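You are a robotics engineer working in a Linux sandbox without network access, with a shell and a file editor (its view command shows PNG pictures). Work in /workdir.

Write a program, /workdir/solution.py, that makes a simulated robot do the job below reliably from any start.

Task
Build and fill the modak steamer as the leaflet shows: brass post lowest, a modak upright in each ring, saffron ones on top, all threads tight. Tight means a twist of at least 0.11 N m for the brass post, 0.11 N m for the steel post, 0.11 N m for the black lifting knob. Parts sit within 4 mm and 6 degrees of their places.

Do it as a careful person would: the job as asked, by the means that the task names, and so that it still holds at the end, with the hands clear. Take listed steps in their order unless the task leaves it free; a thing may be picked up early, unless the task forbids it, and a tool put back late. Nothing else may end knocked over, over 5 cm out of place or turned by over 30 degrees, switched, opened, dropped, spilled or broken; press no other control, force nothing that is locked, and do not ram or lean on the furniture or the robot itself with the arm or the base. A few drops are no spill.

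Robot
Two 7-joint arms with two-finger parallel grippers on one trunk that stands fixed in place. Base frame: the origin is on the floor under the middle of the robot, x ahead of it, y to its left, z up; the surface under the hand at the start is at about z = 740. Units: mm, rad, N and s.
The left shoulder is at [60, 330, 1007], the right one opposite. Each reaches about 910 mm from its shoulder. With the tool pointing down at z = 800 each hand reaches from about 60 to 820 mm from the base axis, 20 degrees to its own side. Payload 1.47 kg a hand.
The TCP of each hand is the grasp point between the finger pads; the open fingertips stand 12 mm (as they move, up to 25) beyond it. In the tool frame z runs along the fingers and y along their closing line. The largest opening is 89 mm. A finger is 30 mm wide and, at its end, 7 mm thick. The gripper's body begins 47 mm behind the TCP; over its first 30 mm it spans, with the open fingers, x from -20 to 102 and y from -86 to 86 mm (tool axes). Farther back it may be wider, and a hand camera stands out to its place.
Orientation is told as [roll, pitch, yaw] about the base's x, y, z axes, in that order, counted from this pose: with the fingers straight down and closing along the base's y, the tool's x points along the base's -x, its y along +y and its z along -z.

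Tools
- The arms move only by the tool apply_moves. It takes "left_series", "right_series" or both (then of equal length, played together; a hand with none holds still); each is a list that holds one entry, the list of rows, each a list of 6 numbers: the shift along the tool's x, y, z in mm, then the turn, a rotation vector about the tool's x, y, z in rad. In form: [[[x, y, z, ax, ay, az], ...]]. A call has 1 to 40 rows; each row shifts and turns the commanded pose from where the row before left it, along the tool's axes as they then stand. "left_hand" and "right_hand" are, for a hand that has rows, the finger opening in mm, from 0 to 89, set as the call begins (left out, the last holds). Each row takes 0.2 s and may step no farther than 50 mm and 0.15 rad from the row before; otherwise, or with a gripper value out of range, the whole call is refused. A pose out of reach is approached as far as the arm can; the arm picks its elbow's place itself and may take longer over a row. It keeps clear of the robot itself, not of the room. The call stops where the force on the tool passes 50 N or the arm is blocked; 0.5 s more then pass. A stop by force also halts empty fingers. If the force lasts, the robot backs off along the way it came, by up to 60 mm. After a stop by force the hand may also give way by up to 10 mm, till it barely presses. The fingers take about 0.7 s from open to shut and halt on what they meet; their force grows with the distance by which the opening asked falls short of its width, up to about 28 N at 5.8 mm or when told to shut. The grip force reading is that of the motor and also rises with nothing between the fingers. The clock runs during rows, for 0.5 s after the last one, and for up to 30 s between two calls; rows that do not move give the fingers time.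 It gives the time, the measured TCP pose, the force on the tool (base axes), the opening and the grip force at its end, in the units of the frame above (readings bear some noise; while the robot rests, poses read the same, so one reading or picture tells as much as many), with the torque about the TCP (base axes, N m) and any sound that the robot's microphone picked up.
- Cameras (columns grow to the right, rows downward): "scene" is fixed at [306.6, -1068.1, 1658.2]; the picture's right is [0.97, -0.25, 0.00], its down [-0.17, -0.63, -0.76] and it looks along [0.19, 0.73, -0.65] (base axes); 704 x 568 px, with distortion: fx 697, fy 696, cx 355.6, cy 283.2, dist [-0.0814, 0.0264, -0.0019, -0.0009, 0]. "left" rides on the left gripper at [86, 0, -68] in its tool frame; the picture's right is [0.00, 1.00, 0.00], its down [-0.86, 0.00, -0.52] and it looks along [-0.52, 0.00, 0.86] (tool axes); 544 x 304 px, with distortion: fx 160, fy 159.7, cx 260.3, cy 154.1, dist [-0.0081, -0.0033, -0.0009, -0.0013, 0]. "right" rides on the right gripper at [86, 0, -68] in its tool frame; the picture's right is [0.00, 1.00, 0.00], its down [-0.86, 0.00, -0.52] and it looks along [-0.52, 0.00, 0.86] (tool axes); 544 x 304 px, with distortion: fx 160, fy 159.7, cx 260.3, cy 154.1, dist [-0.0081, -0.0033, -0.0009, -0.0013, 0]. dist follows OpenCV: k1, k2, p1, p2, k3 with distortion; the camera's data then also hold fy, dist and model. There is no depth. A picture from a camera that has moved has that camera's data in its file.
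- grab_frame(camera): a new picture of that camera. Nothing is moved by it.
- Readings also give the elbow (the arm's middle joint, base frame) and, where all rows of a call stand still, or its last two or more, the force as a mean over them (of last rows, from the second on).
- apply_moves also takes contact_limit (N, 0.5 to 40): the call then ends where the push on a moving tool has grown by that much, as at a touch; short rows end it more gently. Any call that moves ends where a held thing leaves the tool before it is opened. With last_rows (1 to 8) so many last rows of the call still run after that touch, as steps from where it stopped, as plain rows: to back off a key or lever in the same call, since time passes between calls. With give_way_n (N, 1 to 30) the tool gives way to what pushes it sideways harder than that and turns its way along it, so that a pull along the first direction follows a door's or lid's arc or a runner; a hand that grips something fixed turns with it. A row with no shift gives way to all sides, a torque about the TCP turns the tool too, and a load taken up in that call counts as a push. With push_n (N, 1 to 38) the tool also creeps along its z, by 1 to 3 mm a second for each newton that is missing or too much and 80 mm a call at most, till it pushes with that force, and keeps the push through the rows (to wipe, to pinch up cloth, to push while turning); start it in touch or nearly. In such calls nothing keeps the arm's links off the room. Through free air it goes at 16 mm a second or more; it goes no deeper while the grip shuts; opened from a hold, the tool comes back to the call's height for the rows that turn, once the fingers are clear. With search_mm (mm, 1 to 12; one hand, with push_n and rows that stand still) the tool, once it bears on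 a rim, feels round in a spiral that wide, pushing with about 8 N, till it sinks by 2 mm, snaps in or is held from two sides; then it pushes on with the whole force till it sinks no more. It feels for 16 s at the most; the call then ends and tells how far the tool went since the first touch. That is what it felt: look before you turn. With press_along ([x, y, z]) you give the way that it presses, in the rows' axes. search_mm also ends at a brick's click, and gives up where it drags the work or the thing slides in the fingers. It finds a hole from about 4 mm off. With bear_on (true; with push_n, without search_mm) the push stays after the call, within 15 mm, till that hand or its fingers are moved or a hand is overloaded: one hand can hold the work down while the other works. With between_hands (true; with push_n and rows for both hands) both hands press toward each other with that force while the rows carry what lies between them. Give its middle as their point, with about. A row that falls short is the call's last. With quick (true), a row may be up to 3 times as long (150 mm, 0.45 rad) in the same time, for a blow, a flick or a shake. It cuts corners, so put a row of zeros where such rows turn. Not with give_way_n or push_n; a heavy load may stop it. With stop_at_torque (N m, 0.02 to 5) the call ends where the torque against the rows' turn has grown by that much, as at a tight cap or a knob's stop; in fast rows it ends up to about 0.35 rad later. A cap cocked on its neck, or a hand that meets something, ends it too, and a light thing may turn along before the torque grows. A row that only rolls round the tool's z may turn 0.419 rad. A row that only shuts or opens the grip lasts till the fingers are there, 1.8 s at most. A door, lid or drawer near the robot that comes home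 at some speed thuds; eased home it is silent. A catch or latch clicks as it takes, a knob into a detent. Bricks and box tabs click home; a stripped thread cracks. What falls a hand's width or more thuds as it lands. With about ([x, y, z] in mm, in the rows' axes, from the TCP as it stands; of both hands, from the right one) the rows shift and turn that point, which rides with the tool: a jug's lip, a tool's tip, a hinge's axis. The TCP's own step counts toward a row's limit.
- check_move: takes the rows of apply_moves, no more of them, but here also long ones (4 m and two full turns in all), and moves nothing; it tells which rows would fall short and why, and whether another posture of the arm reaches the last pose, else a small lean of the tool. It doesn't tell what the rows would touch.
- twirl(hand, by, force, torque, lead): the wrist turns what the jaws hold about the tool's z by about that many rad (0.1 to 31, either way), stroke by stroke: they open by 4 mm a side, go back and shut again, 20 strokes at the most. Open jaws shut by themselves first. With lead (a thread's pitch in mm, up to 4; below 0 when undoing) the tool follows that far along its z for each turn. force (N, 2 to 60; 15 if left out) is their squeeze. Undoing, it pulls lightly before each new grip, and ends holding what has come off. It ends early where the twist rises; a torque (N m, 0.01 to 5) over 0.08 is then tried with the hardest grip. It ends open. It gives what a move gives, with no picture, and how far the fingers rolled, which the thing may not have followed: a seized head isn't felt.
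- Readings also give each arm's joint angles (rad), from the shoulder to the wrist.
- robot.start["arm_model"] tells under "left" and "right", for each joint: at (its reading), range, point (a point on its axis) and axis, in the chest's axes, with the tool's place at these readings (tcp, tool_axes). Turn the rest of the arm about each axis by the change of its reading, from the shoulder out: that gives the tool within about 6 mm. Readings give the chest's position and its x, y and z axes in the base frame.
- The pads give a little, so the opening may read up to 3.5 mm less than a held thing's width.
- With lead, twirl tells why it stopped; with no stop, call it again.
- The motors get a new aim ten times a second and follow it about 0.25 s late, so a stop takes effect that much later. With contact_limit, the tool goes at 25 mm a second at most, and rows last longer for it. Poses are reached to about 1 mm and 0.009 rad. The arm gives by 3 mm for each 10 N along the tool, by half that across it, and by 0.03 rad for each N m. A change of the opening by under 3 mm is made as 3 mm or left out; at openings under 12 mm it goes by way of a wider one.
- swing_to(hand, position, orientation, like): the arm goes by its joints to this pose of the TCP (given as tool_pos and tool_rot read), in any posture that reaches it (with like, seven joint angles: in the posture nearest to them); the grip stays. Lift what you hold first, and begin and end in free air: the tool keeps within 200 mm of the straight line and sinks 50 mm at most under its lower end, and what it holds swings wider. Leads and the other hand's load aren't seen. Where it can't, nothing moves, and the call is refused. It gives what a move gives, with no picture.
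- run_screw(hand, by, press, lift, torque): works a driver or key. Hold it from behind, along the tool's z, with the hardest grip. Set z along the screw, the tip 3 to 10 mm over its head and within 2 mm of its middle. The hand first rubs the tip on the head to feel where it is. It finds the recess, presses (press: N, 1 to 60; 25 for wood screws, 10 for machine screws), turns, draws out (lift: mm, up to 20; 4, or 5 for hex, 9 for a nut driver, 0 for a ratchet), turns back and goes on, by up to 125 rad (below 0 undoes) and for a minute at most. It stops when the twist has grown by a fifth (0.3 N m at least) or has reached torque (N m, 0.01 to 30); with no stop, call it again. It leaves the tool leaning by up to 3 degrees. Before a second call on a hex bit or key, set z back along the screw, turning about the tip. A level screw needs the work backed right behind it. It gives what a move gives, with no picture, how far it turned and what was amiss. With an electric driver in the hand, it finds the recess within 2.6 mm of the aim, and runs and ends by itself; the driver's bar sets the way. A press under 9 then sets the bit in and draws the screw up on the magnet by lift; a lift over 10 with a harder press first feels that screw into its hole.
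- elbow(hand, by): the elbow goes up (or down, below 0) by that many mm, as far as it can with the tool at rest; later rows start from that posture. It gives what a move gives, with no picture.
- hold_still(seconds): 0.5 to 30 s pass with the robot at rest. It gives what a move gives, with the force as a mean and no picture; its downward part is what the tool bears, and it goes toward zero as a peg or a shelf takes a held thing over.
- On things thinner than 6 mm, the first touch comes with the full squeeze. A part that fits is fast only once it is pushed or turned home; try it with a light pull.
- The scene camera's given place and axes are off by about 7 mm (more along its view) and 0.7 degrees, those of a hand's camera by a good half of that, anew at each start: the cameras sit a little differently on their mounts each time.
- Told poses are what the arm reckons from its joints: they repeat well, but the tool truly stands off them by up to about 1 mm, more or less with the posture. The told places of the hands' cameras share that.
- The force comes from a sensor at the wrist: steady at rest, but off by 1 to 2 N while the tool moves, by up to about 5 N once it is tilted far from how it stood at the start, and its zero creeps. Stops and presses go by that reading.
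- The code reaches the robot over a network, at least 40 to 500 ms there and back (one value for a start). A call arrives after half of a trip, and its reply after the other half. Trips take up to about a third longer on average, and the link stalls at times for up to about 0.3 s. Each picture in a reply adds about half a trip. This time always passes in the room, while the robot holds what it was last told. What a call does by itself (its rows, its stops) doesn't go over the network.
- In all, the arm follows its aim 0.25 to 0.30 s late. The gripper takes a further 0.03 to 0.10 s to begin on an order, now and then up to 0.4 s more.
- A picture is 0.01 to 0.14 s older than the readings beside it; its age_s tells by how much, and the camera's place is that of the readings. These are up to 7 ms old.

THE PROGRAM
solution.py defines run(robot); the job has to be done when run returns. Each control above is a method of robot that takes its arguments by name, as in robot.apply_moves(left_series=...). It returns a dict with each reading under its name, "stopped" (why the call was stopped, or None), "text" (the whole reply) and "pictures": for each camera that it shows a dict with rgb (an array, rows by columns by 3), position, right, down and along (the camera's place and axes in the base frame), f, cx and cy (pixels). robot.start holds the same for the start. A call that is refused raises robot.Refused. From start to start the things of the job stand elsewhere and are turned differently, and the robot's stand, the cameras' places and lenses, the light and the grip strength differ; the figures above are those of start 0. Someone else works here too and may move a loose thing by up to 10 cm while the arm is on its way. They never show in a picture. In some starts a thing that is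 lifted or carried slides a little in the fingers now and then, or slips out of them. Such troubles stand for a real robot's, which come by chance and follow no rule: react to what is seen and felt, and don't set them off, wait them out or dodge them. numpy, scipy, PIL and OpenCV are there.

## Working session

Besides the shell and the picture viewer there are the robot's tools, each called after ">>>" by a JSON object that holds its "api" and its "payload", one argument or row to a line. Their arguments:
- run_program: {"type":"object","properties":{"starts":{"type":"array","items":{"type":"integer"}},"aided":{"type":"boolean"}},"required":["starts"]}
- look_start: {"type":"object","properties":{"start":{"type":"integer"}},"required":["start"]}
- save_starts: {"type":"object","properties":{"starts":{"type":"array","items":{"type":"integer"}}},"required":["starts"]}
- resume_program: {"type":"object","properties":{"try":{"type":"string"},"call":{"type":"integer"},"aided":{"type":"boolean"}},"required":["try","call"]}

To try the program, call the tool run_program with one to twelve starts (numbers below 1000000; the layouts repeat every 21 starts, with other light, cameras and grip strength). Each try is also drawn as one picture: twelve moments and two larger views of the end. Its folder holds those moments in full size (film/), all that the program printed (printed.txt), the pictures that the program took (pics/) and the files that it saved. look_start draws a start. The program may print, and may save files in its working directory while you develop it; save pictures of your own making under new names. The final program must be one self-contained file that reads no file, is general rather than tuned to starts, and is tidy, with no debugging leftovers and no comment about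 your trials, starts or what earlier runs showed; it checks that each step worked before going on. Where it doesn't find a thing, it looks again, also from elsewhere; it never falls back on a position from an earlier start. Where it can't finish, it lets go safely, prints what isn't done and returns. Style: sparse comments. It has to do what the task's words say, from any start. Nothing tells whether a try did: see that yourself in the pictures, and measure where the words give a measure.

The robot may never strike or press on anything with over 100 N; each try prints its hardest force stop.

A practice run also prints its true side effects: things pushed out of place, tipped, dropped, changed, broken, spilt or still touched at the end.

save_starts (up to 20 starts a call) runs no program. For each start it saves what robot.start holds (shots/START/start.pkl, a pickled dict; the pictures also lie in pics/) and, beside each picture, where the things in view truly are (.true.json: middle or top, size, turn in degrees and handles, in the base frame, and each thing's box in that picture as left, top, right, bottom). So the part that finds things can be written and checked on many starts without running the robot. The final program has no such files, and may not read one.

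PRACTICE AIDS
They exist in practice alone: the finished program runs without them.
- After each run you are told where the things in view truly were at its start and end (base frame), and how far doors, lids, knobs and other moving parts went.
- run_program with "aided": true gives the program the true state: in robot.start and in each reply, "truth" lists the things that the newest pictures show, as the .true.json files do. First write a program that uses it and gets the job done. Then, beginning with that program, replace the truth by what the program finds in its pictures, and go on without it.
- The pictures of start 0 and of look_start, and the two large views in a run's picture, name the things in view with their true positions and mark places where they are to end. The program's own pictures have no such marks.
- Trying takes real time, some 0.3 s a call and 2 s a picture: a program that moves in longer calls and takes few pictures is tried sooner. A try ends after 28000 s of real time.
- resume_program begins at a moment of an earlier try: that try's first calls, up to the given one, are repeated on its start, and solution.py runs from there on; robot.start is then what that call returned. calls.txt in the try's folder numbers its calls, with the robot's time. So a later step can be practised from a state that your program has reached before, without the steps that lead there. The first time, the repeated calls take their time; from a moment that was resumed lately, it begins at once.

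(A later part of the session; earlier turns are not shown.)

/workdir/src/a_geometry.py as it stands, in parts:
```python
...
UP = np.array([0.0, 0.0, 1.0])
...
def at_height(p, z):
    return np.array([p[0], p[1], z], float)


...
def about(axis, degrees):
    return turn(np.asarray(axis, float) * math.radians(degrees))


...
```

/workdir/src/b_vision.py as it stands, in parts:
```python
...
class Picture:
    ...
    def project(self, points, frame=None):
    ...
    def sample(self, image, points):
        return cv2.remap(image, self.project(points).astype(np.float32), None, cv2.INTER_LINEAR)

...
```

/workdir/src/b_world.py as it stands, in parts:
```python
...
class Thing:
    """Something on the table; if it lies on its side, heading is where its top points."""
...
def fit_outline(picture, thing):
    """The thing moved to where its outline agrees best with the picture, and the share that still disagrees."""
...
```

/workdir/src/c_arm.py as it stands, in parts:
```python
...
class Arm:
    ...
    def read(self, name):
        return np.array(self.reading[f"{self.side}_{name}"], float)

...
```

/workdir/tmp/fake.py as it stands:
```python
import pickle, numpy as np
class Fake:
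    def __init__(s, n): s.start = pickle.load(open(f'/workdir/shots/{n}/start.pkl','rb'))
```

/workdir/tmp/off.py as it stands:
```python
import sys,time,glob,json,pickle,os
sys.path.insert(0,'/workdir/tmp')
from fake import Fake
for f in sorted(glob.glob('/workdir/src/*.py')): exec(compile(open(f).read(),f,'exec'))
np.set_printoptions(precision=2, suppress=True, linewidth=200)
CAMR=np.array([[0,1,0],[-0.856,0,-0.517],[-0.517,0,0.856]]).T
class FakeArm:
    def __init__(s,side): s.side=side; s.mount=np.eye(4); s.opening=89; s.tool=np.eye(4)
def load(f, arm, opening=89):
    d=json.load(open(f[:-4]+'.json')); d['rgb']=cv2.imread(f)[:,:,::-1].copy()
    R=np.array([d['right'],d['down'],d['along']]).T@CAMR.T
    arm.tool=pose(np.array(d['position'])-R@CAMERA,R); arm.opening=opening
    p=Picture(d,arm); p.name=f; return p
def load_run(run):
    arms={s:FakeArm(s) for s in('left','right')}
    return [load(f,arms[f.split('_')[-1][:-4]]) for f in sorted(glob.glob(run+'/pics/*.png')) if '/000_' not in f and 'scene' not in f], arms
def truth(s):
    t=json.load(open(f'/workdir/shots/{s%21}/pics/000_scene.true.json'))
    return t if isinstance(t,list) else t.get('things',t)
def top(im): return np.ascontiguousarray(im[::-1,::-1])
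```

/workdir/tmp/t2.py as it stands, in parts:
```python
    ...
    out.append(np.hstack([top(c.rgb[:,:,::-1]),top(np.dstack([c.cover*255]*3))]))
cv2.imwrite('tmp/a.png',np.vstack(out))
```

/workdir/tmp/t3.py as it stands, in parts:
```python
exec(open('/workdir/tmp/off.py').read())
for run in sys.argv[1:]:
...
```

>>> {"api": "run_program", "payload": {
  "starts": [1,2,3,5,7,8,9,13,16,17]
}}

```text
start 1: the program ran to its end; ended at 131 s after 73 calls; force stops 0; side effects: none; picture: runs/020_start1/film.png
truly, at the start (base frame, mm): steamer base middle [698.0, 94.0, 763.0], turned 0.0 degrees; steamer plate middle [546.0, 318.0, 747.0], turned -99.0 degrees; white modak middle [562.0, -24.0, 761.0], turned -97.0 degrees; white modak middle [766.0, -76.0, 761.0], turned 136.0 degrees; white modak middle [654.0, -138.0, 761.0], turned 47.0 degrees; white modak middle [836.0, -202.0, 761.0], turned -142.0 degrees; steamer plate middle [732.0, 579.0, 747.0], turned 7.0 degrees; white modak middle [870.0, -48.0, 761.0], turned 87.0 degrees; white modak middle [758.0, -249.0, 761.0], turned -163.0 degrees; white modak middle [712.0, -355.0, 761.0], turned -103.0 degrees; white modak middle [632.0, -354.0, 761.0], turned -115.0 degrees; steamer plate middle [803.0, 340.0, 747.0], turned -49.0 degrees; saffron modak middle [498.0, 89.0, 761.0], turned -129.0 degrees; saffron modak middle [560.0, -233.0, 761.0], turned 109.0 degrees; saffron modak middle [472.0, -88.0, 761.0], turned -98.0 degrees; saffron modak middle [467.0, -233.0, 761.0], turned -77.0 degrees
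truly, at the end (base frame, mm): steamer base middle [698.0, 94.0, 763.0], turned 0.0 degrees; steamer plate middle [546.0, 318.0, 747.0], turned -99.0 degrees; white modak middle [562.0, -24.0, 761.0], turned -97.0 degrees; white modak middle [766.0, -76.0, 761.0], turned 136.0 degrees; white modak middle [654.0, -138.0, 761.0], turned 47.0 degrees; white modak middle [836.0, -202.0, 761.0], turned -142.0 degrees; steamer plate middle [732.0, 579.0, 747.0], turned 7.0 degrees; white modak middle [870.0, -48.0, 761.0], turned 87.0 degrees; white modak middle [758.0, -249.0, 761.0], turned -163.0 degrees; white modak middle [712.0, -355.0, 761.0], turned -103.0 degrees; white modak middle [632.0, -354.0, 761.0], turned -115.0 degrees; steamer plate middle [803.0, 340.0, 747.0], turned -49.0 degrees; saffron modak middle [498.0, 89.0, 761.0], turned -129.0 degrees; saffron modak middle [560.0, -233.0, 761.0], turned 109.0 degrees; saffron modak middle [472.0, -88.0, 761.0], turned -98.0 degrees; saffron modak middle [467.0, -233.0, 761.0], turned -77.0 degrees
cal [40, 40, 40, 40, 40, 40] [4.06 2.35 1.74] [-0.3   0.37 -0.37] 0.09343644393892657
cal [40, 40, 40, 40, 40, 40, 40] [ 1.56  1.98 -3.1 ] [-0.75  0.46 -0.31] 0.12612729941318784
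{'saffron modak': 4, 'white modak': 8, 'steel post': 1, 'base': 1, 'plate': 3, 'brass post': 1, 'knob': 1}

start 2: the program ran to its end; ended at 142 s after 73 calls; force stops 0; side effects: none; picture: runs/020_start2/film.png
truly, at the start (base frame, mm): steamer base middle [620.0, 150.0, 763.0], turned -90.0 degrees; steamer plate middle [536.0, 360.0, 747.0], turned -90.0 degrees; white modak middle [775.0, -19.0, 761.0], turned -78.0 degrees; white modak middle [695.0, -173.0, 761.0], turned 47.0 degrees; white modak middle [557.0, -294.0, 761.0], turned -49.0 degrees; white modak middle [529.0, -30.0, 761.0], turned 176.0 degrees; steamer plate middle [560.0, 641.0, 747.0], turned 2.0 degrees; white modak middle [609.0, -165.0, 761.0], turned -37.0 degrees; white modak middle [488.0, -95.0, 761.0], turned -56.0 degrees; white modak middle [473.0, 121.0, 761.0], turned 166.0 degrees; white modak middle [677.0, -245.0, 761.0], turned 109.0 degrees; steamer plate middle [811.0, 365.0, 747.0], turned -73.0 degrees; saffron modak middle [468.0, 207.0, 761.0], turned -83.0 degrees; saffron modak middle [719.0, -96.0, 761.0], turned -127.0 degrees; saffron modak middle [793.0, -184.0, 761.0], turned -105.0 degrees; saffron modak middle [701.0, -6.0, 761.0], turned 120.0 degrees
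truly, at the end (base frame, mm): steamer base middle [620.0, 150.0, 763.0], turned -90.0 degrees; steamer plate middle [536.0, 360.0, 747.0], turned -90.0 degrees; white modak middle [775.0, -19.0, 761.0], turned -78.0 degrees; white modak middle [695.0, -173.0, 761.0], turned 47.0 degrees; white modak middle [557.0, -294.0, 761.0], turned -49.0 degrees; white modak middle [529.0, -30.0, 761.0], turned 176.0 degrees; steamer plate middle [560.0, 641.0, 747.0], turned 2.0 degrees; white modak middle [609.0, -165.0, 761.0], turned -37.0 degrees; white modak middle [488.0, -95.0, 761.0], turned -56.0 degrees; white modak middle [473.0, 121.0, 761.0], turned 166.0 degrees; white modak middle [677.0, -245.0, 761.0], turned 109.0 degrees; steamer plate middle [811.0, 365.0, 747.0], turned -73.0 degrees; saffron modak middle [468.0, 207.0, 761.0], turned -83.0 degrees; saffron modak middle [719.0, -96.0, 761.0], turned -127.0 degrees; saffron modak middle [793.0, -184.0, 761.0], turned -105.0 degrees; saffron modak middle [701.0, -6.0, 761.0], turned 120.0 degrees
cal [40, 40, 40, 40, 40, 40] [-4.23  5.46  4.46] [0.   0.73 0.18] 0.10009525009728414
cal [40, 40, 40, 40, 40, 40, 40] [-0.89  1.56  1.02] [0.05 0.04 0.44] 0.14926854075640808
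{'saffron modak': 4, 'white modak': 8, 'steel post': 2, 'base': 1, 'plate': 3, 'brass post': 1}

start 3: the program ran to its end; ended at 136 s after 73 calls; force stops 0; side effects: none; picture: runs/020_start3/film.png
truly, at the start (base frame, mm): steamer base middle [613.0, 64.0, 763.0], turned -91.0 degrees; steamer plate middle [543.0, 284.0, 747.0], turned -170.0 degrees; white modak middle [757.0, -132.0, 761.0], turned 105.0 degrees; white modak middle [670.0, -108.0, 761.0], turned 67.0 degrees; white modak middle [754.0, -212.0, 761.0], turned 113.0 degrees; white modak middle [532.0, -268.0, 761.0], turned 162.0 degrees; steamer plate middle [518.0, 514.0, 747.0], turned 94.0 degrees; white modak middle [667.0, -200.0, 761.0], turned 80.0 degrees; white modak middle [605.0, -363.0, 761.0], turned 164.0 degrees; white modak middle [472.0, -60.0, 761.0], turned 157.0 degrees; white modak middle [565.0, -84.0, 761.0], turned 33.0 degrees; steamer plate middle [864.0, 339.0, 747.0], turned -12.0 degrees; saffron modak middle [475.0, 47.0, 761.0], turned 58.0 degrees; saffron modak middle [355.0, -166.0, 761.0], turned -148.0 degrees; saffron modak middle [496.0, -337.0, 761.0], turned 152.0 degrees; saffron modak middle [759.0, -321.0, 761.0], turned 106.0 degrees
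truly, at the end (base frame, mm): steamer base middle [613.0, 64.0, 763.0], turned -91.0 degrees; steamer plate middle [543.0, 284.0, 747.0], turned -170.0 degrees; white modak middle [757.0, -132.0, 761.0], turned 105.0 degrees; white modak middle [670.0, -108.0, 761.0], turned 67.0 degrees; white modak middle [754.0, -212.0, 761.0], turned 113.0 degrees; white modak middle [532.0, -268.0, 761.0], turned 162.0 degrees; steamer plate middle [518.0, 514.0, 747.0], turned 94.0 degrees; white modak middle [667.0, -200.0, 761.0], turned 80.0 degrees; white modak middle [605.0, -363.0, 761.0], turned 164.0 degrees; white modak middle [472.0, -60.0, 761.0], turned 157.0 degrees; white modak middle [565.0, -84.0, 761.0], turned 33.0 degrees; steamer plate middle [864.0, 339.0, 747.0], turned -12.0 degrees; saffron modak middle [475.0, 47.0, 761.0], turned 58.0 degrees; saffron modak middle [355.0, -166.0, 761.0], turned -148.0 degrees; saffron modak middle [496.0, -337.0, 761.0], turned 152.0 degrees; saffron modak middle [759.0, -321.0, 761.0], turned 106.0 degrees
cal [40, 40, 40, 40, 40, 40] [-3.26 -3.09  0.07] [ 0.15  0.43 -0.19] 0.09608610654874249
cal [40, 40, 40, 39, 40, 40, 40] [ 5.31 -0.59  2.7 ] [-0.16  0.89 -0.26] 0.14145077815539484
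{'saffron modak': 4, 'white modak': 8, 'knob': 1, 'brass post': 1, 'steel post': 1, 'base': 1, 'plate': 3}

start 5: the program ran to its end; ended at 144 s after 67 calls; force stops 0; side effects: none; picture: runs/020_start5/film.png
truly, at the start (base frame, mm): steamer base middle [620.0, -79.0, 763.0], turned -90.0 degrees; steamer plate middle [508.0, 121.0, 747.0], turned -106.0 degrees; white modak middle [533.0, -398.0, 761.0], turned -68.0 degrees; white modak middle [768.0, -375.0, 761.0], turned 165.0 degrees; white modak middle [441.0, -176.0, 761.0], turned -8.0 degrees; white modak middle [799.0, -152.0, 761.0], turned -46.0 degrees; steamer plate middle [720.0, 359.0, 747.0], turned -100.0 degrees; white modak middle [517.0, -288.0, 761.0], turned 74.0 degrees; white modak middle [583.0, -333.0, 761.0], turned -98.0 degrees; white modak middle [384.0, -250.0, 761.0], turned 32.0 degrees; white modak middle [651.0, -345.0, 761.0], turned -41.0 degrees; steamer plate middle [789.0, 159.0, 747.0], turned -55.0 degrees; saffron modak middle [771.0, -262.0, 761.0], turned 124.0 degrees; saffron modak middle [413.0, -31.0, 761.0], turned -98.0 degrees; saffron modak middle [486.0, -39.0, 761.0], turned -168.0 degrees; saffron modak middle [698.0, -467.0, 761.0], turned 54.0 degrees
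truly, at the end (base frame, mm): steamer base middle [620.0, -79.0, 763.0], turned -90.0 degrees; steamer plate middle [508.0, 121.0, 747.0], turned -106.0 degrees; white modak middle [533.0, -398.0, 761.0], turned -68.0 degrees; white modak middle [768.0, -375.0, 761.0], turned 165.0 degrees; white modak middle [441.0, -176.0, 761.0], turned -8.0 degrees; white modak middle [799.0, -152.0, 761.0], turned -46.0 degrees; steamer plate middle [720.0, 359.0, 747.0], turned -100.0 degrees; white modak middle [517.0, -288.0, 761.0], turned 74.0 degrees; white modak middle [583.0, -333.0, 761.0], turned -98.0 degrees; white modak middle [384.0, -250.0, 761.0], turned 32.0 degrees; white modak middle [651.0, -345.0, 761.0], turned -41.0 degrees; steamer plate middle [789.0, 159.0, 747.0], turned -55.0 degrees; saffron modak middle [771.0, -262.0, 761.0], turned 124.0 degrees; saffron modak middle [413.0, -31.0, 761.0], turned -98.0 degrees; saffron modak middle [486.0, -39.0, 761.0], turned -168.0 degrees; saffron modak middle [698.0, -467.0, 761.0], turned 54.0 degrees
cal [40, 40, 40, 40, 40, 40] [ 3.21 -1.72  2.36] [-0.48 -0.17  0.06] 0.07257713761368155
cal [40, 40, 40, 40] [ 0.63  0.92 -6.98] [ 0.71 -0.67  0.53] 0.29894079257096906
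{'base': 1, 'saffron modak': 4, 'white modak': 8, 'brass post': 1, 'knob': 1, 'steel post': 1, 'plate': 3}

start 7: the program ran to its end; ended at 195 s after 93 calls; force stops 0; side effects: none; picture: runs/020_start7/film.png
truly, at the start (base frame, mm): steamer base middle [509.0, 167.0, 763.0], turned 98.0 degrees; steamer plate middle [508.0, 399.0, 747.0], turned 178.0 degrees; white modak middle [512.0, -209.0, 761.0], turned 102.0 degrees; white modak middle [604.0, -110.0, 761.0], turned -100.0 degrees; white modak middle [632.0, -273.0, 761.0], turned 132.0 degrees; white modak middle [314.0, -224.0, 761.0], turned -112.0 degrees; steamer plate middle [577.0, 649.0, 747.0], turned 41.0 degrees; white modak middle [819.0, 54.0, 761.0], turned 161.0 degrees; white modak middle [816.0, -31.0, 761.0], turned 17.0 degrees; white modak middle [692.0, -22.0, 761.0], turned 64.0 degrees; white modak middle [806.0, -135.0, 761.0], turned -78.0 degrees; steamer plate middle [744.0, 363.0, 747.0], turned -40.0 degrees; saffron modak middle [561.0, -26.0, 761.0], turned -142.0 degrees; saffron modak middle [324.0, -149.0, 761.0], turned 133.0 degrees; saffron modak middle [701.0, 53.0, 761.0], turned 23.0 degrees; saffron modak middle [392.0, -81.0, 761.0], turned -89.0 degrees
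truly, at the end (base frame, mm): steamer base middle [509.0, 167.0, 763.0], turned 98.0 degrees; steamer plate middle [508.0, 399.0, 747.0], turned 178.0 degrees; white modak middle [512.0, -209.0, 761.0], turned 102.0 degrees; white modak middle [604.0, -110.0, 761.0], turned -100.0 degrees; white modak middle [632.0, -273.0, 761.0], turned 132.0 degrees; white modak middle [314.0, -224.0, 761.0], turned -112.0 degrees; steamer plate middle [577.0, 649.0, 747.0], turned 41.0 degrees; white modak middle [819.0, 54.0, 761.0], turned 161.0 degrees; white modak middle [816.0, -31.0, 761.0], turned 17.0 degrees; white modak middle [692.0, -22.0, 761.0], turned 64.0 degrees; white modak middle [806.0, -135.0, 761.0], turned -78.0 degrees; steamer plate middle [744.0, 363.0, 747.0], turned -40.0 degrees; saffron modak middle [561.0, -26.0, 761.0], turned -142.0 degrees; saffron modak middle [324.0, -149.0, 761.0], turned 133.0 degrees; saffron modak middle [701.0, 53.0, 761.0], turned 23.0 degrees; saffron modak middle [392.0, -81.0, 761.0], turned -89.0 degrees
cal [40, 40, 40, 40, 40, 40] [-1.34 -1.03 10.74] [-0.57  0.23 -0.3 ] 0.12087247236670512
cal [40, 40, 40, 40, 39] [ 2.42  0.37 -1.11] [0.16 0.53 0.58] 0.1349019956392339
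{'saffron modak': 4, 'white modak': 8, 'plate': 4, 'knob': 1, 'brass post': 1, 'steel post': 1}

start 8: the program ran to its end; ended at 150 s after 72 calls; force stops 0; side effects: none; picture: runs/020_start8/film.png
truly, at the start (base frame, mm): steamer base middle [645.0, 51.0, 763.0], turned -95.0 degrees; steamer plate middle [575.0, 245.0, 747.0], turned -90.0 degrees; white modak middle [403.0, 46.0, 761.0], turned 65.0 degrees; white modak middle [607.0, -94.0, 761.0], turned 175.0 degrees; white modak middle [729.0, -163.0, 761.0], turned -145.0 degrees; white modak middle [630.0, -284.0, 761.0], turned 91.0 degrees; steamer plate middle [590.0, 445.0, 747.0], turned 150.0 degrees; white modak middle [411.0, -282.0, 761.0], turned -121.0 degrees; white modak middle [643.0, -178.0, 761.0], turned 47.0 degrees; white modak middle [824.0, -247.0, 761.0], turned -57.0 degrees; white modak middle [484.0, -22.0, 761.0], turned -42.0 degrees; steamer plate middle [884.0, 299.0, 747.0], turned -68.0 degrees; saffron modak middle [720.0, 254.0, 761.0], turned -30.0 degrees; saffron modak middle [433.0, -161.0, 761.0], turned -94.0 degrees; saffron modak middle [509.0, -232.0, 761.0], turned -86.0 degrees; saffron modak middle [738.0, -264.0, 761.0], turned 48.0 degrees
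truly, at the end (base frame, mm): steamer base middle [645.0, 51.0, 763.0], turned -95.0 degrees; steamer plate middle [575.0, 245.0, 747.0], turned -90.0 degrees; white modak middle [403.0, 46.0, 761.0], turned 65.0 degrees; white modak middle [607.0, -94.0, 761.0], turned 175.0 degrees; white modak middle [729.0, -163.0, 761.0], turned -145.0 degrees; white modak middle [630.0, -284.0, 761.0], turned 91.0 degrees; steamer plate middle [590.0, 445.0, 747.0], turned 150.0 degrees; white modak middle [411.0, -282.0, 761.0], turned -121.0 degrees; white modak middle [643.0, -178.0, 761.0], turned 47.0 degrees; white modak middle [824.0, -247.0, 761.0], turned -57.0 degrees; white modak middle [484.0, -22.0, 761.0], turned -42.0 degrees; steamer plate middle [884.0, 299.0, 747.0], turned -68.0 degrees; saffron modak middle [720.0, 254.0, 761.0], turned -30.0 degrees; saffron modak middle [433.0, -161.0, 761.0], turned -94.0 degrees; saffron modak middle [509.0, -232.0, 761.0], turned -86.0 degrees; saffron modak middle [738.0, -264.0, 761.0], turned 48.0 degrees
cal [40, 40, 40, 40, 40, 40] [-4.04  1.13 -6.77] [0.11 0.2  0.42] 0.115993485178067
cal [40, 40, 40, 40, 40, 40, 40] [ 1.44 -2.16 -5.4 ] [ 0.57 -0.14  0.14] 0.11282984965751125
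{'saffron modak': 4, 'white modak': 8, 'steel post': 1, 'brass post': 1, 'base': 1, 'plate': 3, 'knob': 1}

start 9: the program ran to its end; ended at 145 s after 77 calls; force stops 0; side effects: none; picture: runs/020_start9/film.png
truly, at the start (base frame, mm): steamer base middle [620.0, 250.0, 763.0], turned -90.0 degrees; steamer plate middle [371.0, 396.0, 747.0], turned 49.0 degrees; white modak middle [439.0, 240.0, 761.0], turned 105.0 degrees; white modak middle [604.0, -244.0, 761.0], turned -174.0 degrees; white modak middle [692.0, 56.0, 761.0], turned 85.0 degrees; white modak middle [364.0, 31.0, 761.0], turned -54.0 degrees; steamer plate middle [703.0, 697.0, 747.0], turned -12.0 degrees; white modak middle [751.0, 104.0, 761.0], turned -180.0 degrees; white modak middle [773.0, -89.0, 761.0], turned 36.0 degrees; white modak middle [438.0, -50.0, 761.0], turned -90.0 degrees; white modak middle [478.0, 117.0, 761.0], turned -57.0 degrees; steamer plate middle [700.0, 503.0, 747.0], turned -1.0 degrees; saffron modak middle [526.0, -28.0, 761.0], turned -162.0 degrees; saffron modak middle [677.0, 123.0, 761.0], turned 150.0 degrees; saffron modak middle [563.0, -148.0, 761.0], turned -64.0 degrees; saffron modak middle [775.0, -2.0, 761.0], turned 129.0 degrees
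truly, at the end (base frame, mm): steamer base middle [620.0, 250.0, 763.0], turned -90.0 degrees; steamer plate middle [371.0, 396.0, 747.0], turned 49.0 degrees; white modak middle [439.0, 240.0, 761.0], turned 105.0 degrees; white modak middle [604.0, -244.0, 761.0], turned -174.0 degrees; white modak middle [692.0, 56.0, 761.0], turned 85.0 degrees; white modak middle [364.0, 31.0, 761.0], turned -54.0 degrees; steamer plate middle [703.0, 697.0, 747.0], turned -12.0 degrees; white modak middle [751.0, 104.0, 761.0], turned -180.0 degrees; white modak middle [773.0, -89.0, 761.0], turned 36.0 degrees; white modak middle [438.0, -50.0, 761.0], turned -90.0 degrees; white modak middle [478.0, 117.0, 761.0], turned -57.0 degrees; steamer plate middle [700.0, 503.0, 747.0], turned -1.0 degrees; saffron modak middle [526.0, -28.0, 761.0], turned -162.0 degrees; saffron modak middle [677.0, 123.0, 761.0], turned 150.0 degrees; saffron modak middle [563.0, -148.0, 761.0], turned -64.0 degrees; saffron modak middle [775.0, -2.0, 761.0], turned 129.0 degrees
cal [40, 40, 40, 40, 40, 40, 40] [ 2.69  0.92 -3.84] [-0.18  0.46 -0.2 ] 0.11229374870517604
cal [39, 40, 40, 40, 39, 40, 40] [-3.75 -6.4   0.78] [-0.7   1.34 -1.38] 0.14282907638409081
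{'saffron modak': 4, 'white modak': 8, 'steel post': 2, 'brass post': 1, 'base': 1, 'plate': 3, 'knob': 1}

start 13: the program ran to its end; ended at 118 s after 74 calls; force stops 0; side effects: none; picture: runs/020_start13/film.png
truly, at the start (base frame, mm): steamer base middle [590.0, 137.0, 763.0], turned -2.0 degrees; steamer plate middle [481.0, 381.0, 747.0], turned 136.0 degrees; white modak middle [731.0, -94.0, 761.0], turned 29.0 degrees; white modak middle [501.0, 6.0, 761.0], turned 108.0 degrees; white modak middle [361.0, 8.0, 761.0], turned -96.0 degrees; white modak middle [455.0, -202.0, 761.0], turned -46.0 degrees; steamer plate middle [537.0, 616.0, 747.0], turned 94.0 degrees; white modak middle [762.0, 230.0, 761.0], turned 79.0 degrees; white modak middle [399.0, -284.0, 761.0], turned 148.0 degrees; white modak middle [572.0, -163.0, 761.0], turned 7.0 degrees; white modak middle [780.0, -219.0, 761.0], turned -31.0 degrees; steamer plate middle [748.0, 399.0, 747.0], turned 107.0 degrees; saffron modak middle [434.0, 212.0, 761.0], turned 135.0 degrees; saffron modak middle [568.0, -24.0, 761.0], turned -169.0 degrees; saffron modak middle [812.0, 91.0, 761.0], turned -145.0 degrees; saffron modak middle [743.0, -8.0, 761.0], turned 91.0 degrees
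truly, at the end (base frame, mm): steamer base middle [590.0, 137.0, 763.0], turned -2.0 degrees; steamer plate middle [481.0, 381.0, 747.0], turned 136.0 degrees; white modak middle [731.0, -94.0, 761.0], turned 29.0 degrees; white modak middle [501.0, 6.0, 761.0], turned 108.0 degrees; white modak middle [361.0, 8.0, 761.0], turned -96.0 degrees; white modak middle [455.0, -202.0, 761.0], turned -46.0 degrees; steamer plate middle [537.0, 616.0, 747.0], turned 94.0 degrees; white modak middle [762.0, 230.0, 761.0], turned 79.0 degrees; white modak middle [399.0, -284.0, 761.0], turned 148.0 degrees; white modak middle [572.0, -163.0, 761.0], turned 7.0 degrees; white modak middle [780.0, -219.0, 761.0], turned -31.0 degrees; steamer plate middle [748.0, 399.0, 747.0], turned 107.0 degrees; saffron modak middle [434.0, 212.0, 761.0], turned 135.0 degrees; saffron modak middle [568.0, -24.0, 761.0], turned -169.0 degrees; saffron modak middle [812.0, 91.0, 761.0], turned -145.0 degrees; saffron modak middle [743.0, -8.0, 761.0], turned 91.0 degrees
cal [40, 39, 40, 40, 40, 40, 40] [ 4.72  1.03 -0.19] [-0.17  0.06 -0.03] 0.19045932403001425
cal [39, 40, 40, 40, 40, 40, 40] [-2.46 -4.01  6.03] [-0.83  0.46 -0.98] 0.22175739207130662
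{'saffron modak': 4, 'white modak': 8, 'knob': 1, 'base': 1, 'plate': 3, 'steel post': 1, 'brass post': 1}

start 16: the program ran to its end; ended at 145 s after 75 calls; force stops 0; side effects: none; picture: runs/020_start16/film.png
truly, at the start (base frame, mm): steamer base middle [588.0, 80.0, 763.0], turned 110.0 degrees; steamer plate middle [505.0, 311.0, 747.0], turned -53.0 degrees; white modak middle [372.0, -47.0, 761.0], turned 108.0 degrees; white modak middle [749.0, 142.0, 761.0], turned -93.0 degrees; white modak middle [573.0, -189.0, 761.0], turned -155.0 degrees; white modak middle [750.0, 23.0, 761.0], turned -134.0 degrees; steamer plate middle [639.0, 578.0, 747.0], turned -15.0 degrees; white modak middle [800.0, -57.0, 761.0], turned -78.0 degrees; white modak middle [718.0, -330.0, 761.0], turned 157.0 degrees; white modak middle [484.0, -99.0, 761.0], turned 13.0 degrees; white modak middle [736.0, -152.0, 761.0], turned -118.0 degrees; steamer plate middle [745.0, 359.0, 747.0], turned -15.0 degrees; saffron modak middle [390.0, 111.0, 761.0], turned 48.0 degrees; saffron modak middle [460.0, -207.0, 761.0], turned -153.0 degrees; saffron modak middle [352.0, -203.0, 761.0], turned -42.0 degrees; saffron modak middle [650.0, -161.0, 761.0], turned -162.0 degrees
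truly, at the end (base frame, mm): steamer base middle [588.0, 80.0, 763.0], turned 110.0 degrees; steamer plate middle [505.0, 311.0, 747.0], turned -53.0 degrees; white modak middle [372.0, -47.0, 761.0], turned 108.0 degrees; white modak middle [749.0, 142.0, 761.0], turned -93.0 degrees; white modak middle [573.0, -189.0, 761.0], turned -155.0 degrees; white modak middle [750.0, 23.0, 761.0], turned -134.0 degrees; steamer plate middle [639.0, 578.0, 747.0], turned -15.0 degrees; white modak middle [800.0, -57.0, 761.0], turned -78.0 degrees; white modak middle [718.0, -330.0, 761.0], turned 157.0 degrees; white modak middle [484.0, -99.0, 761.0], turned 13.0 degrees; white modak middle [736.0, -152.0, 761.0], turned -118.0 degrees; steamer plate middle [745.0, 359.0, 747.0], turned -15.0 degrees; saffron modak middle [390.0, 111.0, 761.0], turned 48.0 degrees; saffron modak middle [460.0, -207.0, 761.0], turned -153.0 degrees; saffron modak middle [352.0, -203.0, 761.0], turned -42.0 degrees; saffron modak middle [650.0, -161.0, 761.0], turned -162.0 degrees
cal [40, 39, 40, 40, 40, 40] [ 3.97 -2.49  4.72] [-0.07  0.09  0.08] 0.11963412116000145
cal [40, 40, 40, 40, 40, 40, 40] [ 1.24 -2.35 -3.26] [ 0.45 -0.09  0.18] 0.11080803735567878
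{'saffron modak': 4, 'white modak': 8, 'steel post': 2, 'knob': 1, 'base': 1, 'plate': 3, 'brass post': 1}

start 17: the program ran to its end; ended at 149 s after 85 calls; force stops 0; side effects: none; picture: runs/020_start17/film.png
truly, at the start (base frame, mm): steamer base middle [680.0, 34.0, 763.0], turned -87.0 degrees; steamer plate middle [458.0, 168.0, 747.0], turned -141.0 degrees; white modak middle [646.0, -186.0, 761.0], turned 158.0 degrees; white modak middle [820.0, -116.0, 761.0], turned 91.0 degrees; white modak middle [518.0, -163.0, 761.0], turned -172.0 degrees; white modak middle [729.0, -99.0, 761.0], turned -12.0 degrees; steamer plate middle [581.0, 401.0, 747.0], turned -117.0 degrees; white modak middle [444.0, -34.0, 761.0], turned -87.0 degrees; white modak middle [571.0, -241.0, 761.0], turned 19.0 degrees; white modak middle [427.0, -143.0, 761.0], turned -15.0 degrees; white modak middle [388.0, -216.0, 761.0], turned -127.0 degrees; steamer plate middle [816.0, 298.0, 747.0], turned -90.0 degrees; saffron modak middle [548.0, -54.0, 761.0], turned -142.0 degrees; saffron modak middle [593.0, -313.0, 761.0], turned -29.0 degrees; saffron modak middle [783.0, -267.0, 761.0], turned 88.0 degrees; saffron modak middle [693.0, -440.0, 761.0], turned -107.0 degrees
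truly, at the end (base frame, mm): steamer base middle [680.0, 34.0, 763.0], turned -87.0 degrees; steamer plate middle [458.0, 168.0, 747.0], turned -141.0 degrees; white modak middle [646.0, -186.0, 761.0], turned 158.0 degrees; white modak middle [820.0, -116.0, 761.0], turned 91.0 degrees; white modak middle [518.0, -163.0, 761.0], turned -172.0 degrees; white modak middle [729.0, -99.0, 761.0], turned -12.0 degrees; steamer plate middle [524.0, 408.0, 747.0], turned -116.0 degrees; white modak middle [444.0, -34.0, 761.0], turned -87.0 degrees; white modak middle [571.0, -241.0, 761.0], turned 19.0 degrees; white modak middle [427.0, -143.0, 761.0], turned -15.0 degrees; white modak middle [388.0, -216.0, 761.0], turned -127.0 degrees; steamer plate middle [816.0, 298.0, 747.0], turned -90.0 degrees; saffron modak middle [548.0, -54.0, 761.0], turned -142.0 degrees; saffron modak middle [593.0, -313.0, 761.0], turned -29.0 degrees; saffron modak middle [783.0, -267.0, 761.0], turned 88.0 degrees; saffron modak middle [693.0, -440.0, 761.0], turned -107.0 degrees
cal [40, 40, 40, 40, 40, 40] [-5.54  1.25  1.41] [-0.02  0.24  0.22] 0.0921910178908644
cal [40, 40, 40, 40, 40, 40, 40] [ 1.34 -2.39 -0.71] [0.16 0.46 0.67] 0.1513014207489529
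{'saffron modak': 4, 'white modak': 8, 'knob': 1, 'steel post': 1, 'base': 1, 'plate': 3, 'brass post': 1}
```

```bash
cd /workdir && cat >> tmp/off.py <<'EOF'
def load_cal(run):
    ps,arms=load_run(run); m,log=pickle.load(open(run+'/log.pkl','rb'))
    for s in arms: arms[s].mount=m[s]
    return ps,arms,log
def surveys(ps): return [p for p in ps if p.told[2,3]>1010]
EOF
cat > tmp/t4.py <<'EOF'
exec(open('/workdir/tmp/off.py').read())
tiles=[]
for run in sorted(glob.glob('runs/020_*')):
    ps,arms,log=load_cal(run); s=int(run.split('start')[1])
    for kind,at,hd,pos in log:
        p=min(ps,key=lambda p:np.linalg.norm(p.told[:3,3]-pos))
        if kind=='base':
            f,m=fit_outline(p,Thing(kind,at)); tr=[o for o in truth(s) if 'base' in o['name']][0]
            print(s,'base',p.arm.side,f.at-tr['centre'][:2],'%.3f'%m); continue
        res=[]
        for k in ('steel post','knob'):
            for h in (hd,hd+180): res.append(fit_outline(p,Thing(k,at,h,True)))
        f,m=min(res,key=lambda r:r[1])
        print(s,kind,f.at,round(f.heading),np.array([r[1] for r in res])*100)
        u,v=p.project(at_height(at,752)).astype(int); 
        im=cv2.getRectSubPix(p.rgb[:,:,::-1].copy(),(100,100),(float(u),float(v))); cv=cv2.getRectSubPix((p.cover*255).astype(np.uint8),(100,100),(float(u),float(v)))
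        im=cv2.resize(np.hstack([im,np.dstack([cv]*3)]),None,fx=1.5,fy=1.5,interpolation=cv2.INTER_CUBIC)
        for P in f.parts:
            c=cv2.convexHull((((p.project(P)-[u,v]+49.5+[100,0])+.5)*1.5-.5).round().astype(np.int32)); cv2.polylines(im,[c],True,(0,0,255),1)
        cv2.putText(im,f'{s} {kind}',(2,12),0,.45,(0,255,255),1); tiles.append(im)
while len(tiles)%6: tiles.append(tiles[0]*0)
cv2.imwrite('tmp/a.png',np.vstack([np.hstack(tiles[i:i+6]) for i in range(0,len(tiles),6)]))
EOF
time python3 tmp/t4.py
```

```text
1 steel post [ 552.94 -135.07] -140 [ 4.97  9.23 23.95 28.06]
1 base left [-0.18 -0.58] 0.012
1 brass post [482.14 179.02] 145 [ 2.33  7.1  24.74 25.92]
1 knob [863.29 146.79] -155 [15.67 16.27 13.67 25.82]
13 knob [650.08 -45.36] 226 [18.05 16.94 28.23 16.39]
13 base left [-0.01  0.63] 0.013
13 steel post [463.13  82.87] -157 [ 6.24  9.9  26.62 28.35]
13 brass post [761.63 160.2 ] 171 [ 3.09  8.27 24.69 25.1 ]
16 steel post [ 399.05 -737.08] 364 [57.81 54.33 53.55 49.97]
16 steel post [632.62 -82.9 ] -149 [ 5.6   9.54 25.65 28.29]
16 knob [ 696.57 -233.88] -140 [17.15 17.81 14.39 26.92]
16 base left [-0.03 -0.46] 0.010
16 brass post [809.93 153.4 ] 272 [ 8.84  4.59 27.86 28.69]
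17 knob [ 660.86 -269.98] 65 [25.36 22.56 11.38 26.71]
17 steel post [ 768.45 -175.77] 276 [ 7.98  3.76 27.65 26.63]
17 base left [-0.55 -0.18] 0.007
17 brass post [646.79 208.14] -151 [ 3.4   8.24 24.57 25.45]
2 steel post [558.74  36.57] 167 [ 9.33 12.23 26.2  30.41]
2 base left [-0.88 -0.53] 0.016
2 steel post [336.34  73.37] -140 [19.38 20.91 24.74 23.32]
2 brass post [753.08 215.76] 38 [ 7.9   4.39 27.65 27.3 ]
3 knob [ 636.69 -280.26] 336 [17.64 20.13 25.41 14.9 ]
3 steel post [ 840.88 -146.6 ] 60 [ 4.77  9.1  27.09 28.02]
3 brass post [790.95   9.22] 129 [ 4.17  9.02 26.28 25.88]
3 base left [-0.45 -0.22] 0.017
5 base right [0.05 1.74] 0.019
5 brass post [ 631.18 -207.5 ] -166 [ 3.73  8.61 23.03 24.18]
5 knob [ 692.44 -262.94] -160 [21.8  20.8  12.56 25.28]
5 steel post [772.12 -25.1 ] 67 [ 4.    5.97 23.44 26.35]
7 knob [650.84 189.93] 243 [20.91 21.7  27.9  15.44]
7 brass post [668.69 108.48] 358 [ 7.88  3.9  27.57 27.53]
7 steel post [793.42 176.51] 3 [10.75  6.87 30.13 28.08]
8 steel post [684.8  -96.43] -177 [ 5.73 10.43 25.32 27.33]
8 brass post [813.96 -33.41] -166 [ 3.14  8.31 23.88 25.11]
8 base left [-1.91 -0.41] 0.010
8 knob [775.95  90.36] 301 [17.53 19.58 24.9   9.7 ]
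9 steel post [ 439.94 -661.24] 45 [ 56.81   0.   110.6    0.  ]
9 brass post [676.65 -77.33] -149 [ 4.55  9.71 24.68 25.96]
9 base left [0.45 1.08] 0.010
9 knob [582.55 119.97] 284 [18.17 19.4  25.25 12.87]
9 steel post [755.52 246.33] 83 [ 4.24  8.45 26.95 27.98]
real	0m9.368s
user	0m9.462s
sys	0m0.086s
```

View /workdir/tmp/a.png

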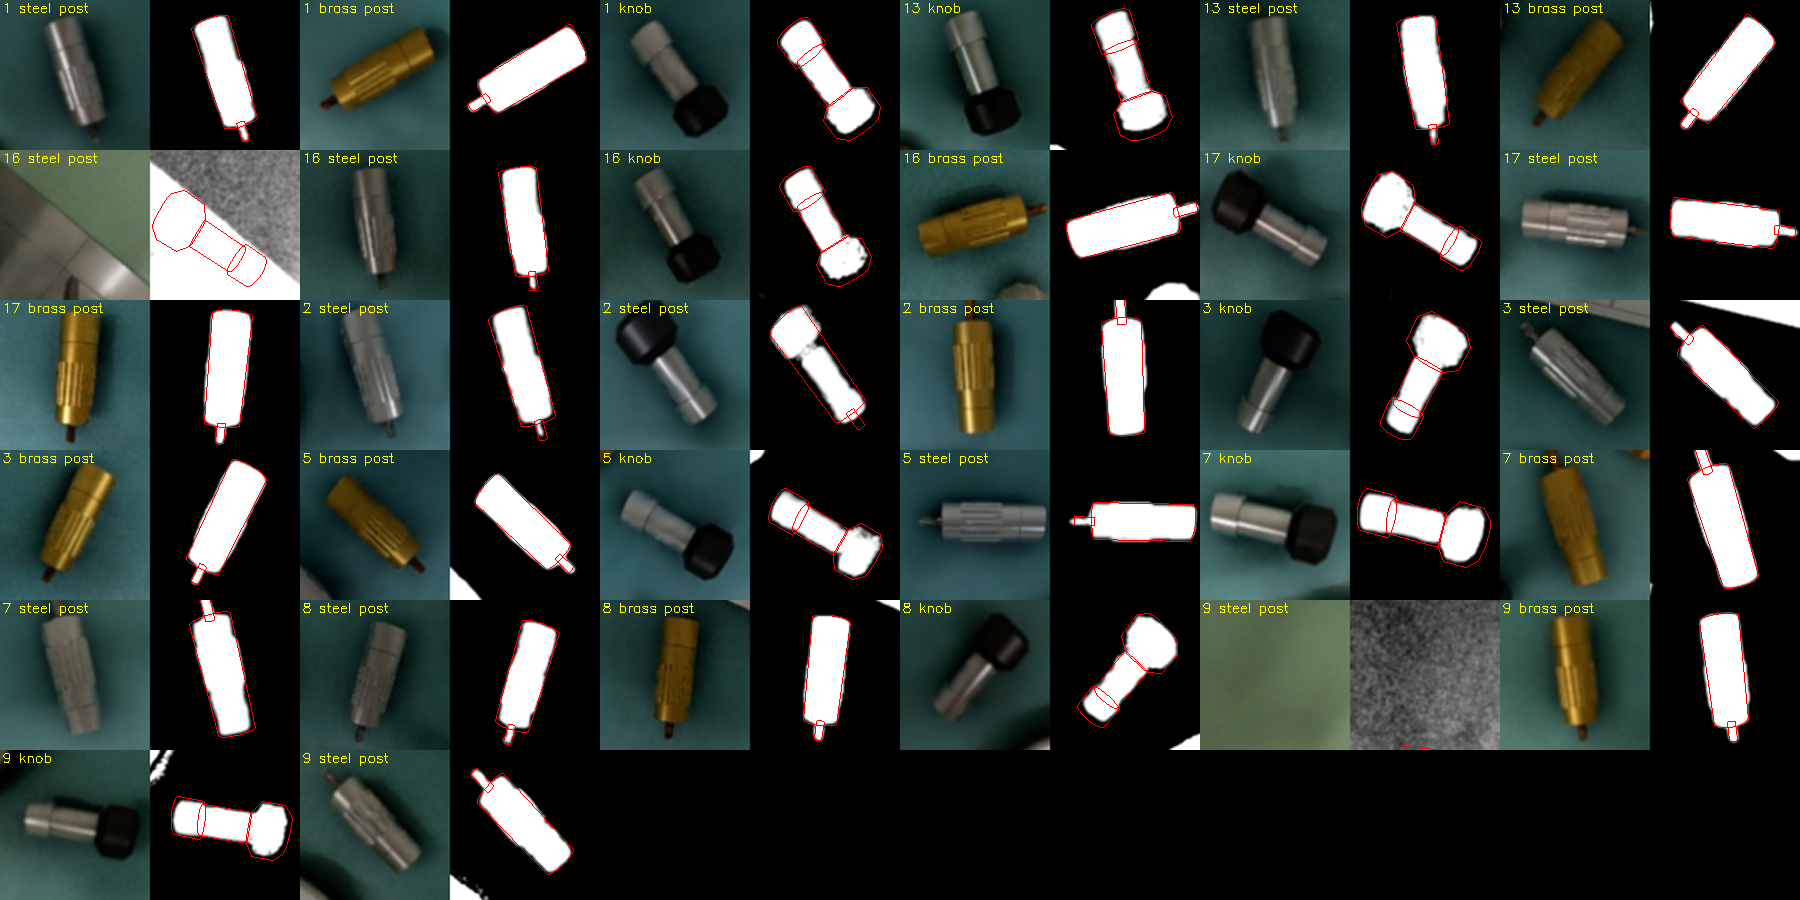

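```bash
cd /workdir && cat > tmp/t5.py <<'EOF'
exec(open('/workdir/tmp/off.py').read())
tiles=[];kn=[]
for run in sorted(glob.glob('runs/020_*')):
    ps,arms,log=load_cal(run); s=int(run.split('start')[1])
    for kind,at,hd,pos in log:
        p=min(ps,key=lambda p:np.linalg.norm(p.told[:3,3]-pos))
        if kind=='knob':
            f,m=min((fit_outline(p,Thing(kind,at,h,True)) for h in (hd,hd+180)),key=lambda r:r[1])
            g=np.stack(np.meshgrid(np.arange(-45,45,.25),np.arange(-28,28,.25)),-1)
            P=np.dstack([g,np.zeros(g.shape[:2])])@about(UP,f.heading).T+at_height(f.at,754)
            im=p.sample(p.rgb[:,:,::-1].copy(),P); G=np.median(p.rgb[...,1][p.cover<.1])
            print(s,G,im[90:130,250:280].reshape(-1,3).mean(0),'shadow',np.percentile(im[...,1][p.sample(p.cover,P)<.05],[1,5]))
            kn.append(im)
        if kind=='base':
            f,m=fit_outline(p,Thing(kind,at))
            g=np.stack(np.meshgrid(np.arange(-90,90,.5),np.arange(-90,90,.5)),-1)
            P=np.dstack([g,np.zeros(g.shape[:2])])+at_height(f.at,764)
            im=p.sample(p.rgb[:,:,::-1].copy(),P); cv2.circle(im,(180,180),166,(0,0,255),1); cv2.putText(im,str(s),(2,12),0,.45,(0,255,255),1); tiles.append(im)
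kn.append(np.mean(kn,axis=0).astype(np.uint8)); 
for x in range(20,360,40): cv2.line(kn[-1],(x,0),(x,10),(0,0,255))
kn=[cv2.copyMakeBorder(k,0,0,0,0,0) for k in kn]
tiles=(tiles+[tiles[0]*0]*10)[:10]
cv2.imwrite('tmp/a.png',np.vstack([np.hstack(tiles[:5]),np.hstack(tiles[5:]),np.hstack(kn[:5]),np.hstack(kn[5:10])]))
cv2.imwrite('tmp/knob.png',kn[-1])
EOF
time python3 tmp/t5.py
```

```text
1 77.0 [3.82 4.82 5.75] shadow [11. 23.]
13 90.0 [ 7.92 10.82 10.5 ] shadow [ 8. 18.]
16 76.0 [3.8  5.43 6.23] shadow [10. 23.]
17 97.0 [11.74 13.93 16.24] shadow [12. 22.]
3 75.0 [ 9.32 11.12 10.53] shadow [ 8. 22.]
5 96.0 [ 9.78 10.12  9.68] shadow [ 9. 33.]
7 116.0 [15.23 19.55 21.62] shadow [14. 35.]
8 68.0 [14.41 17.33 20.13] shadow [ 7. 18.]
9 89.0 [ 7.88 12.01 13.68] shadow [ 5. 13.]
real	0m4.069s
user	0m4.162s
sys	0m0.083s
```

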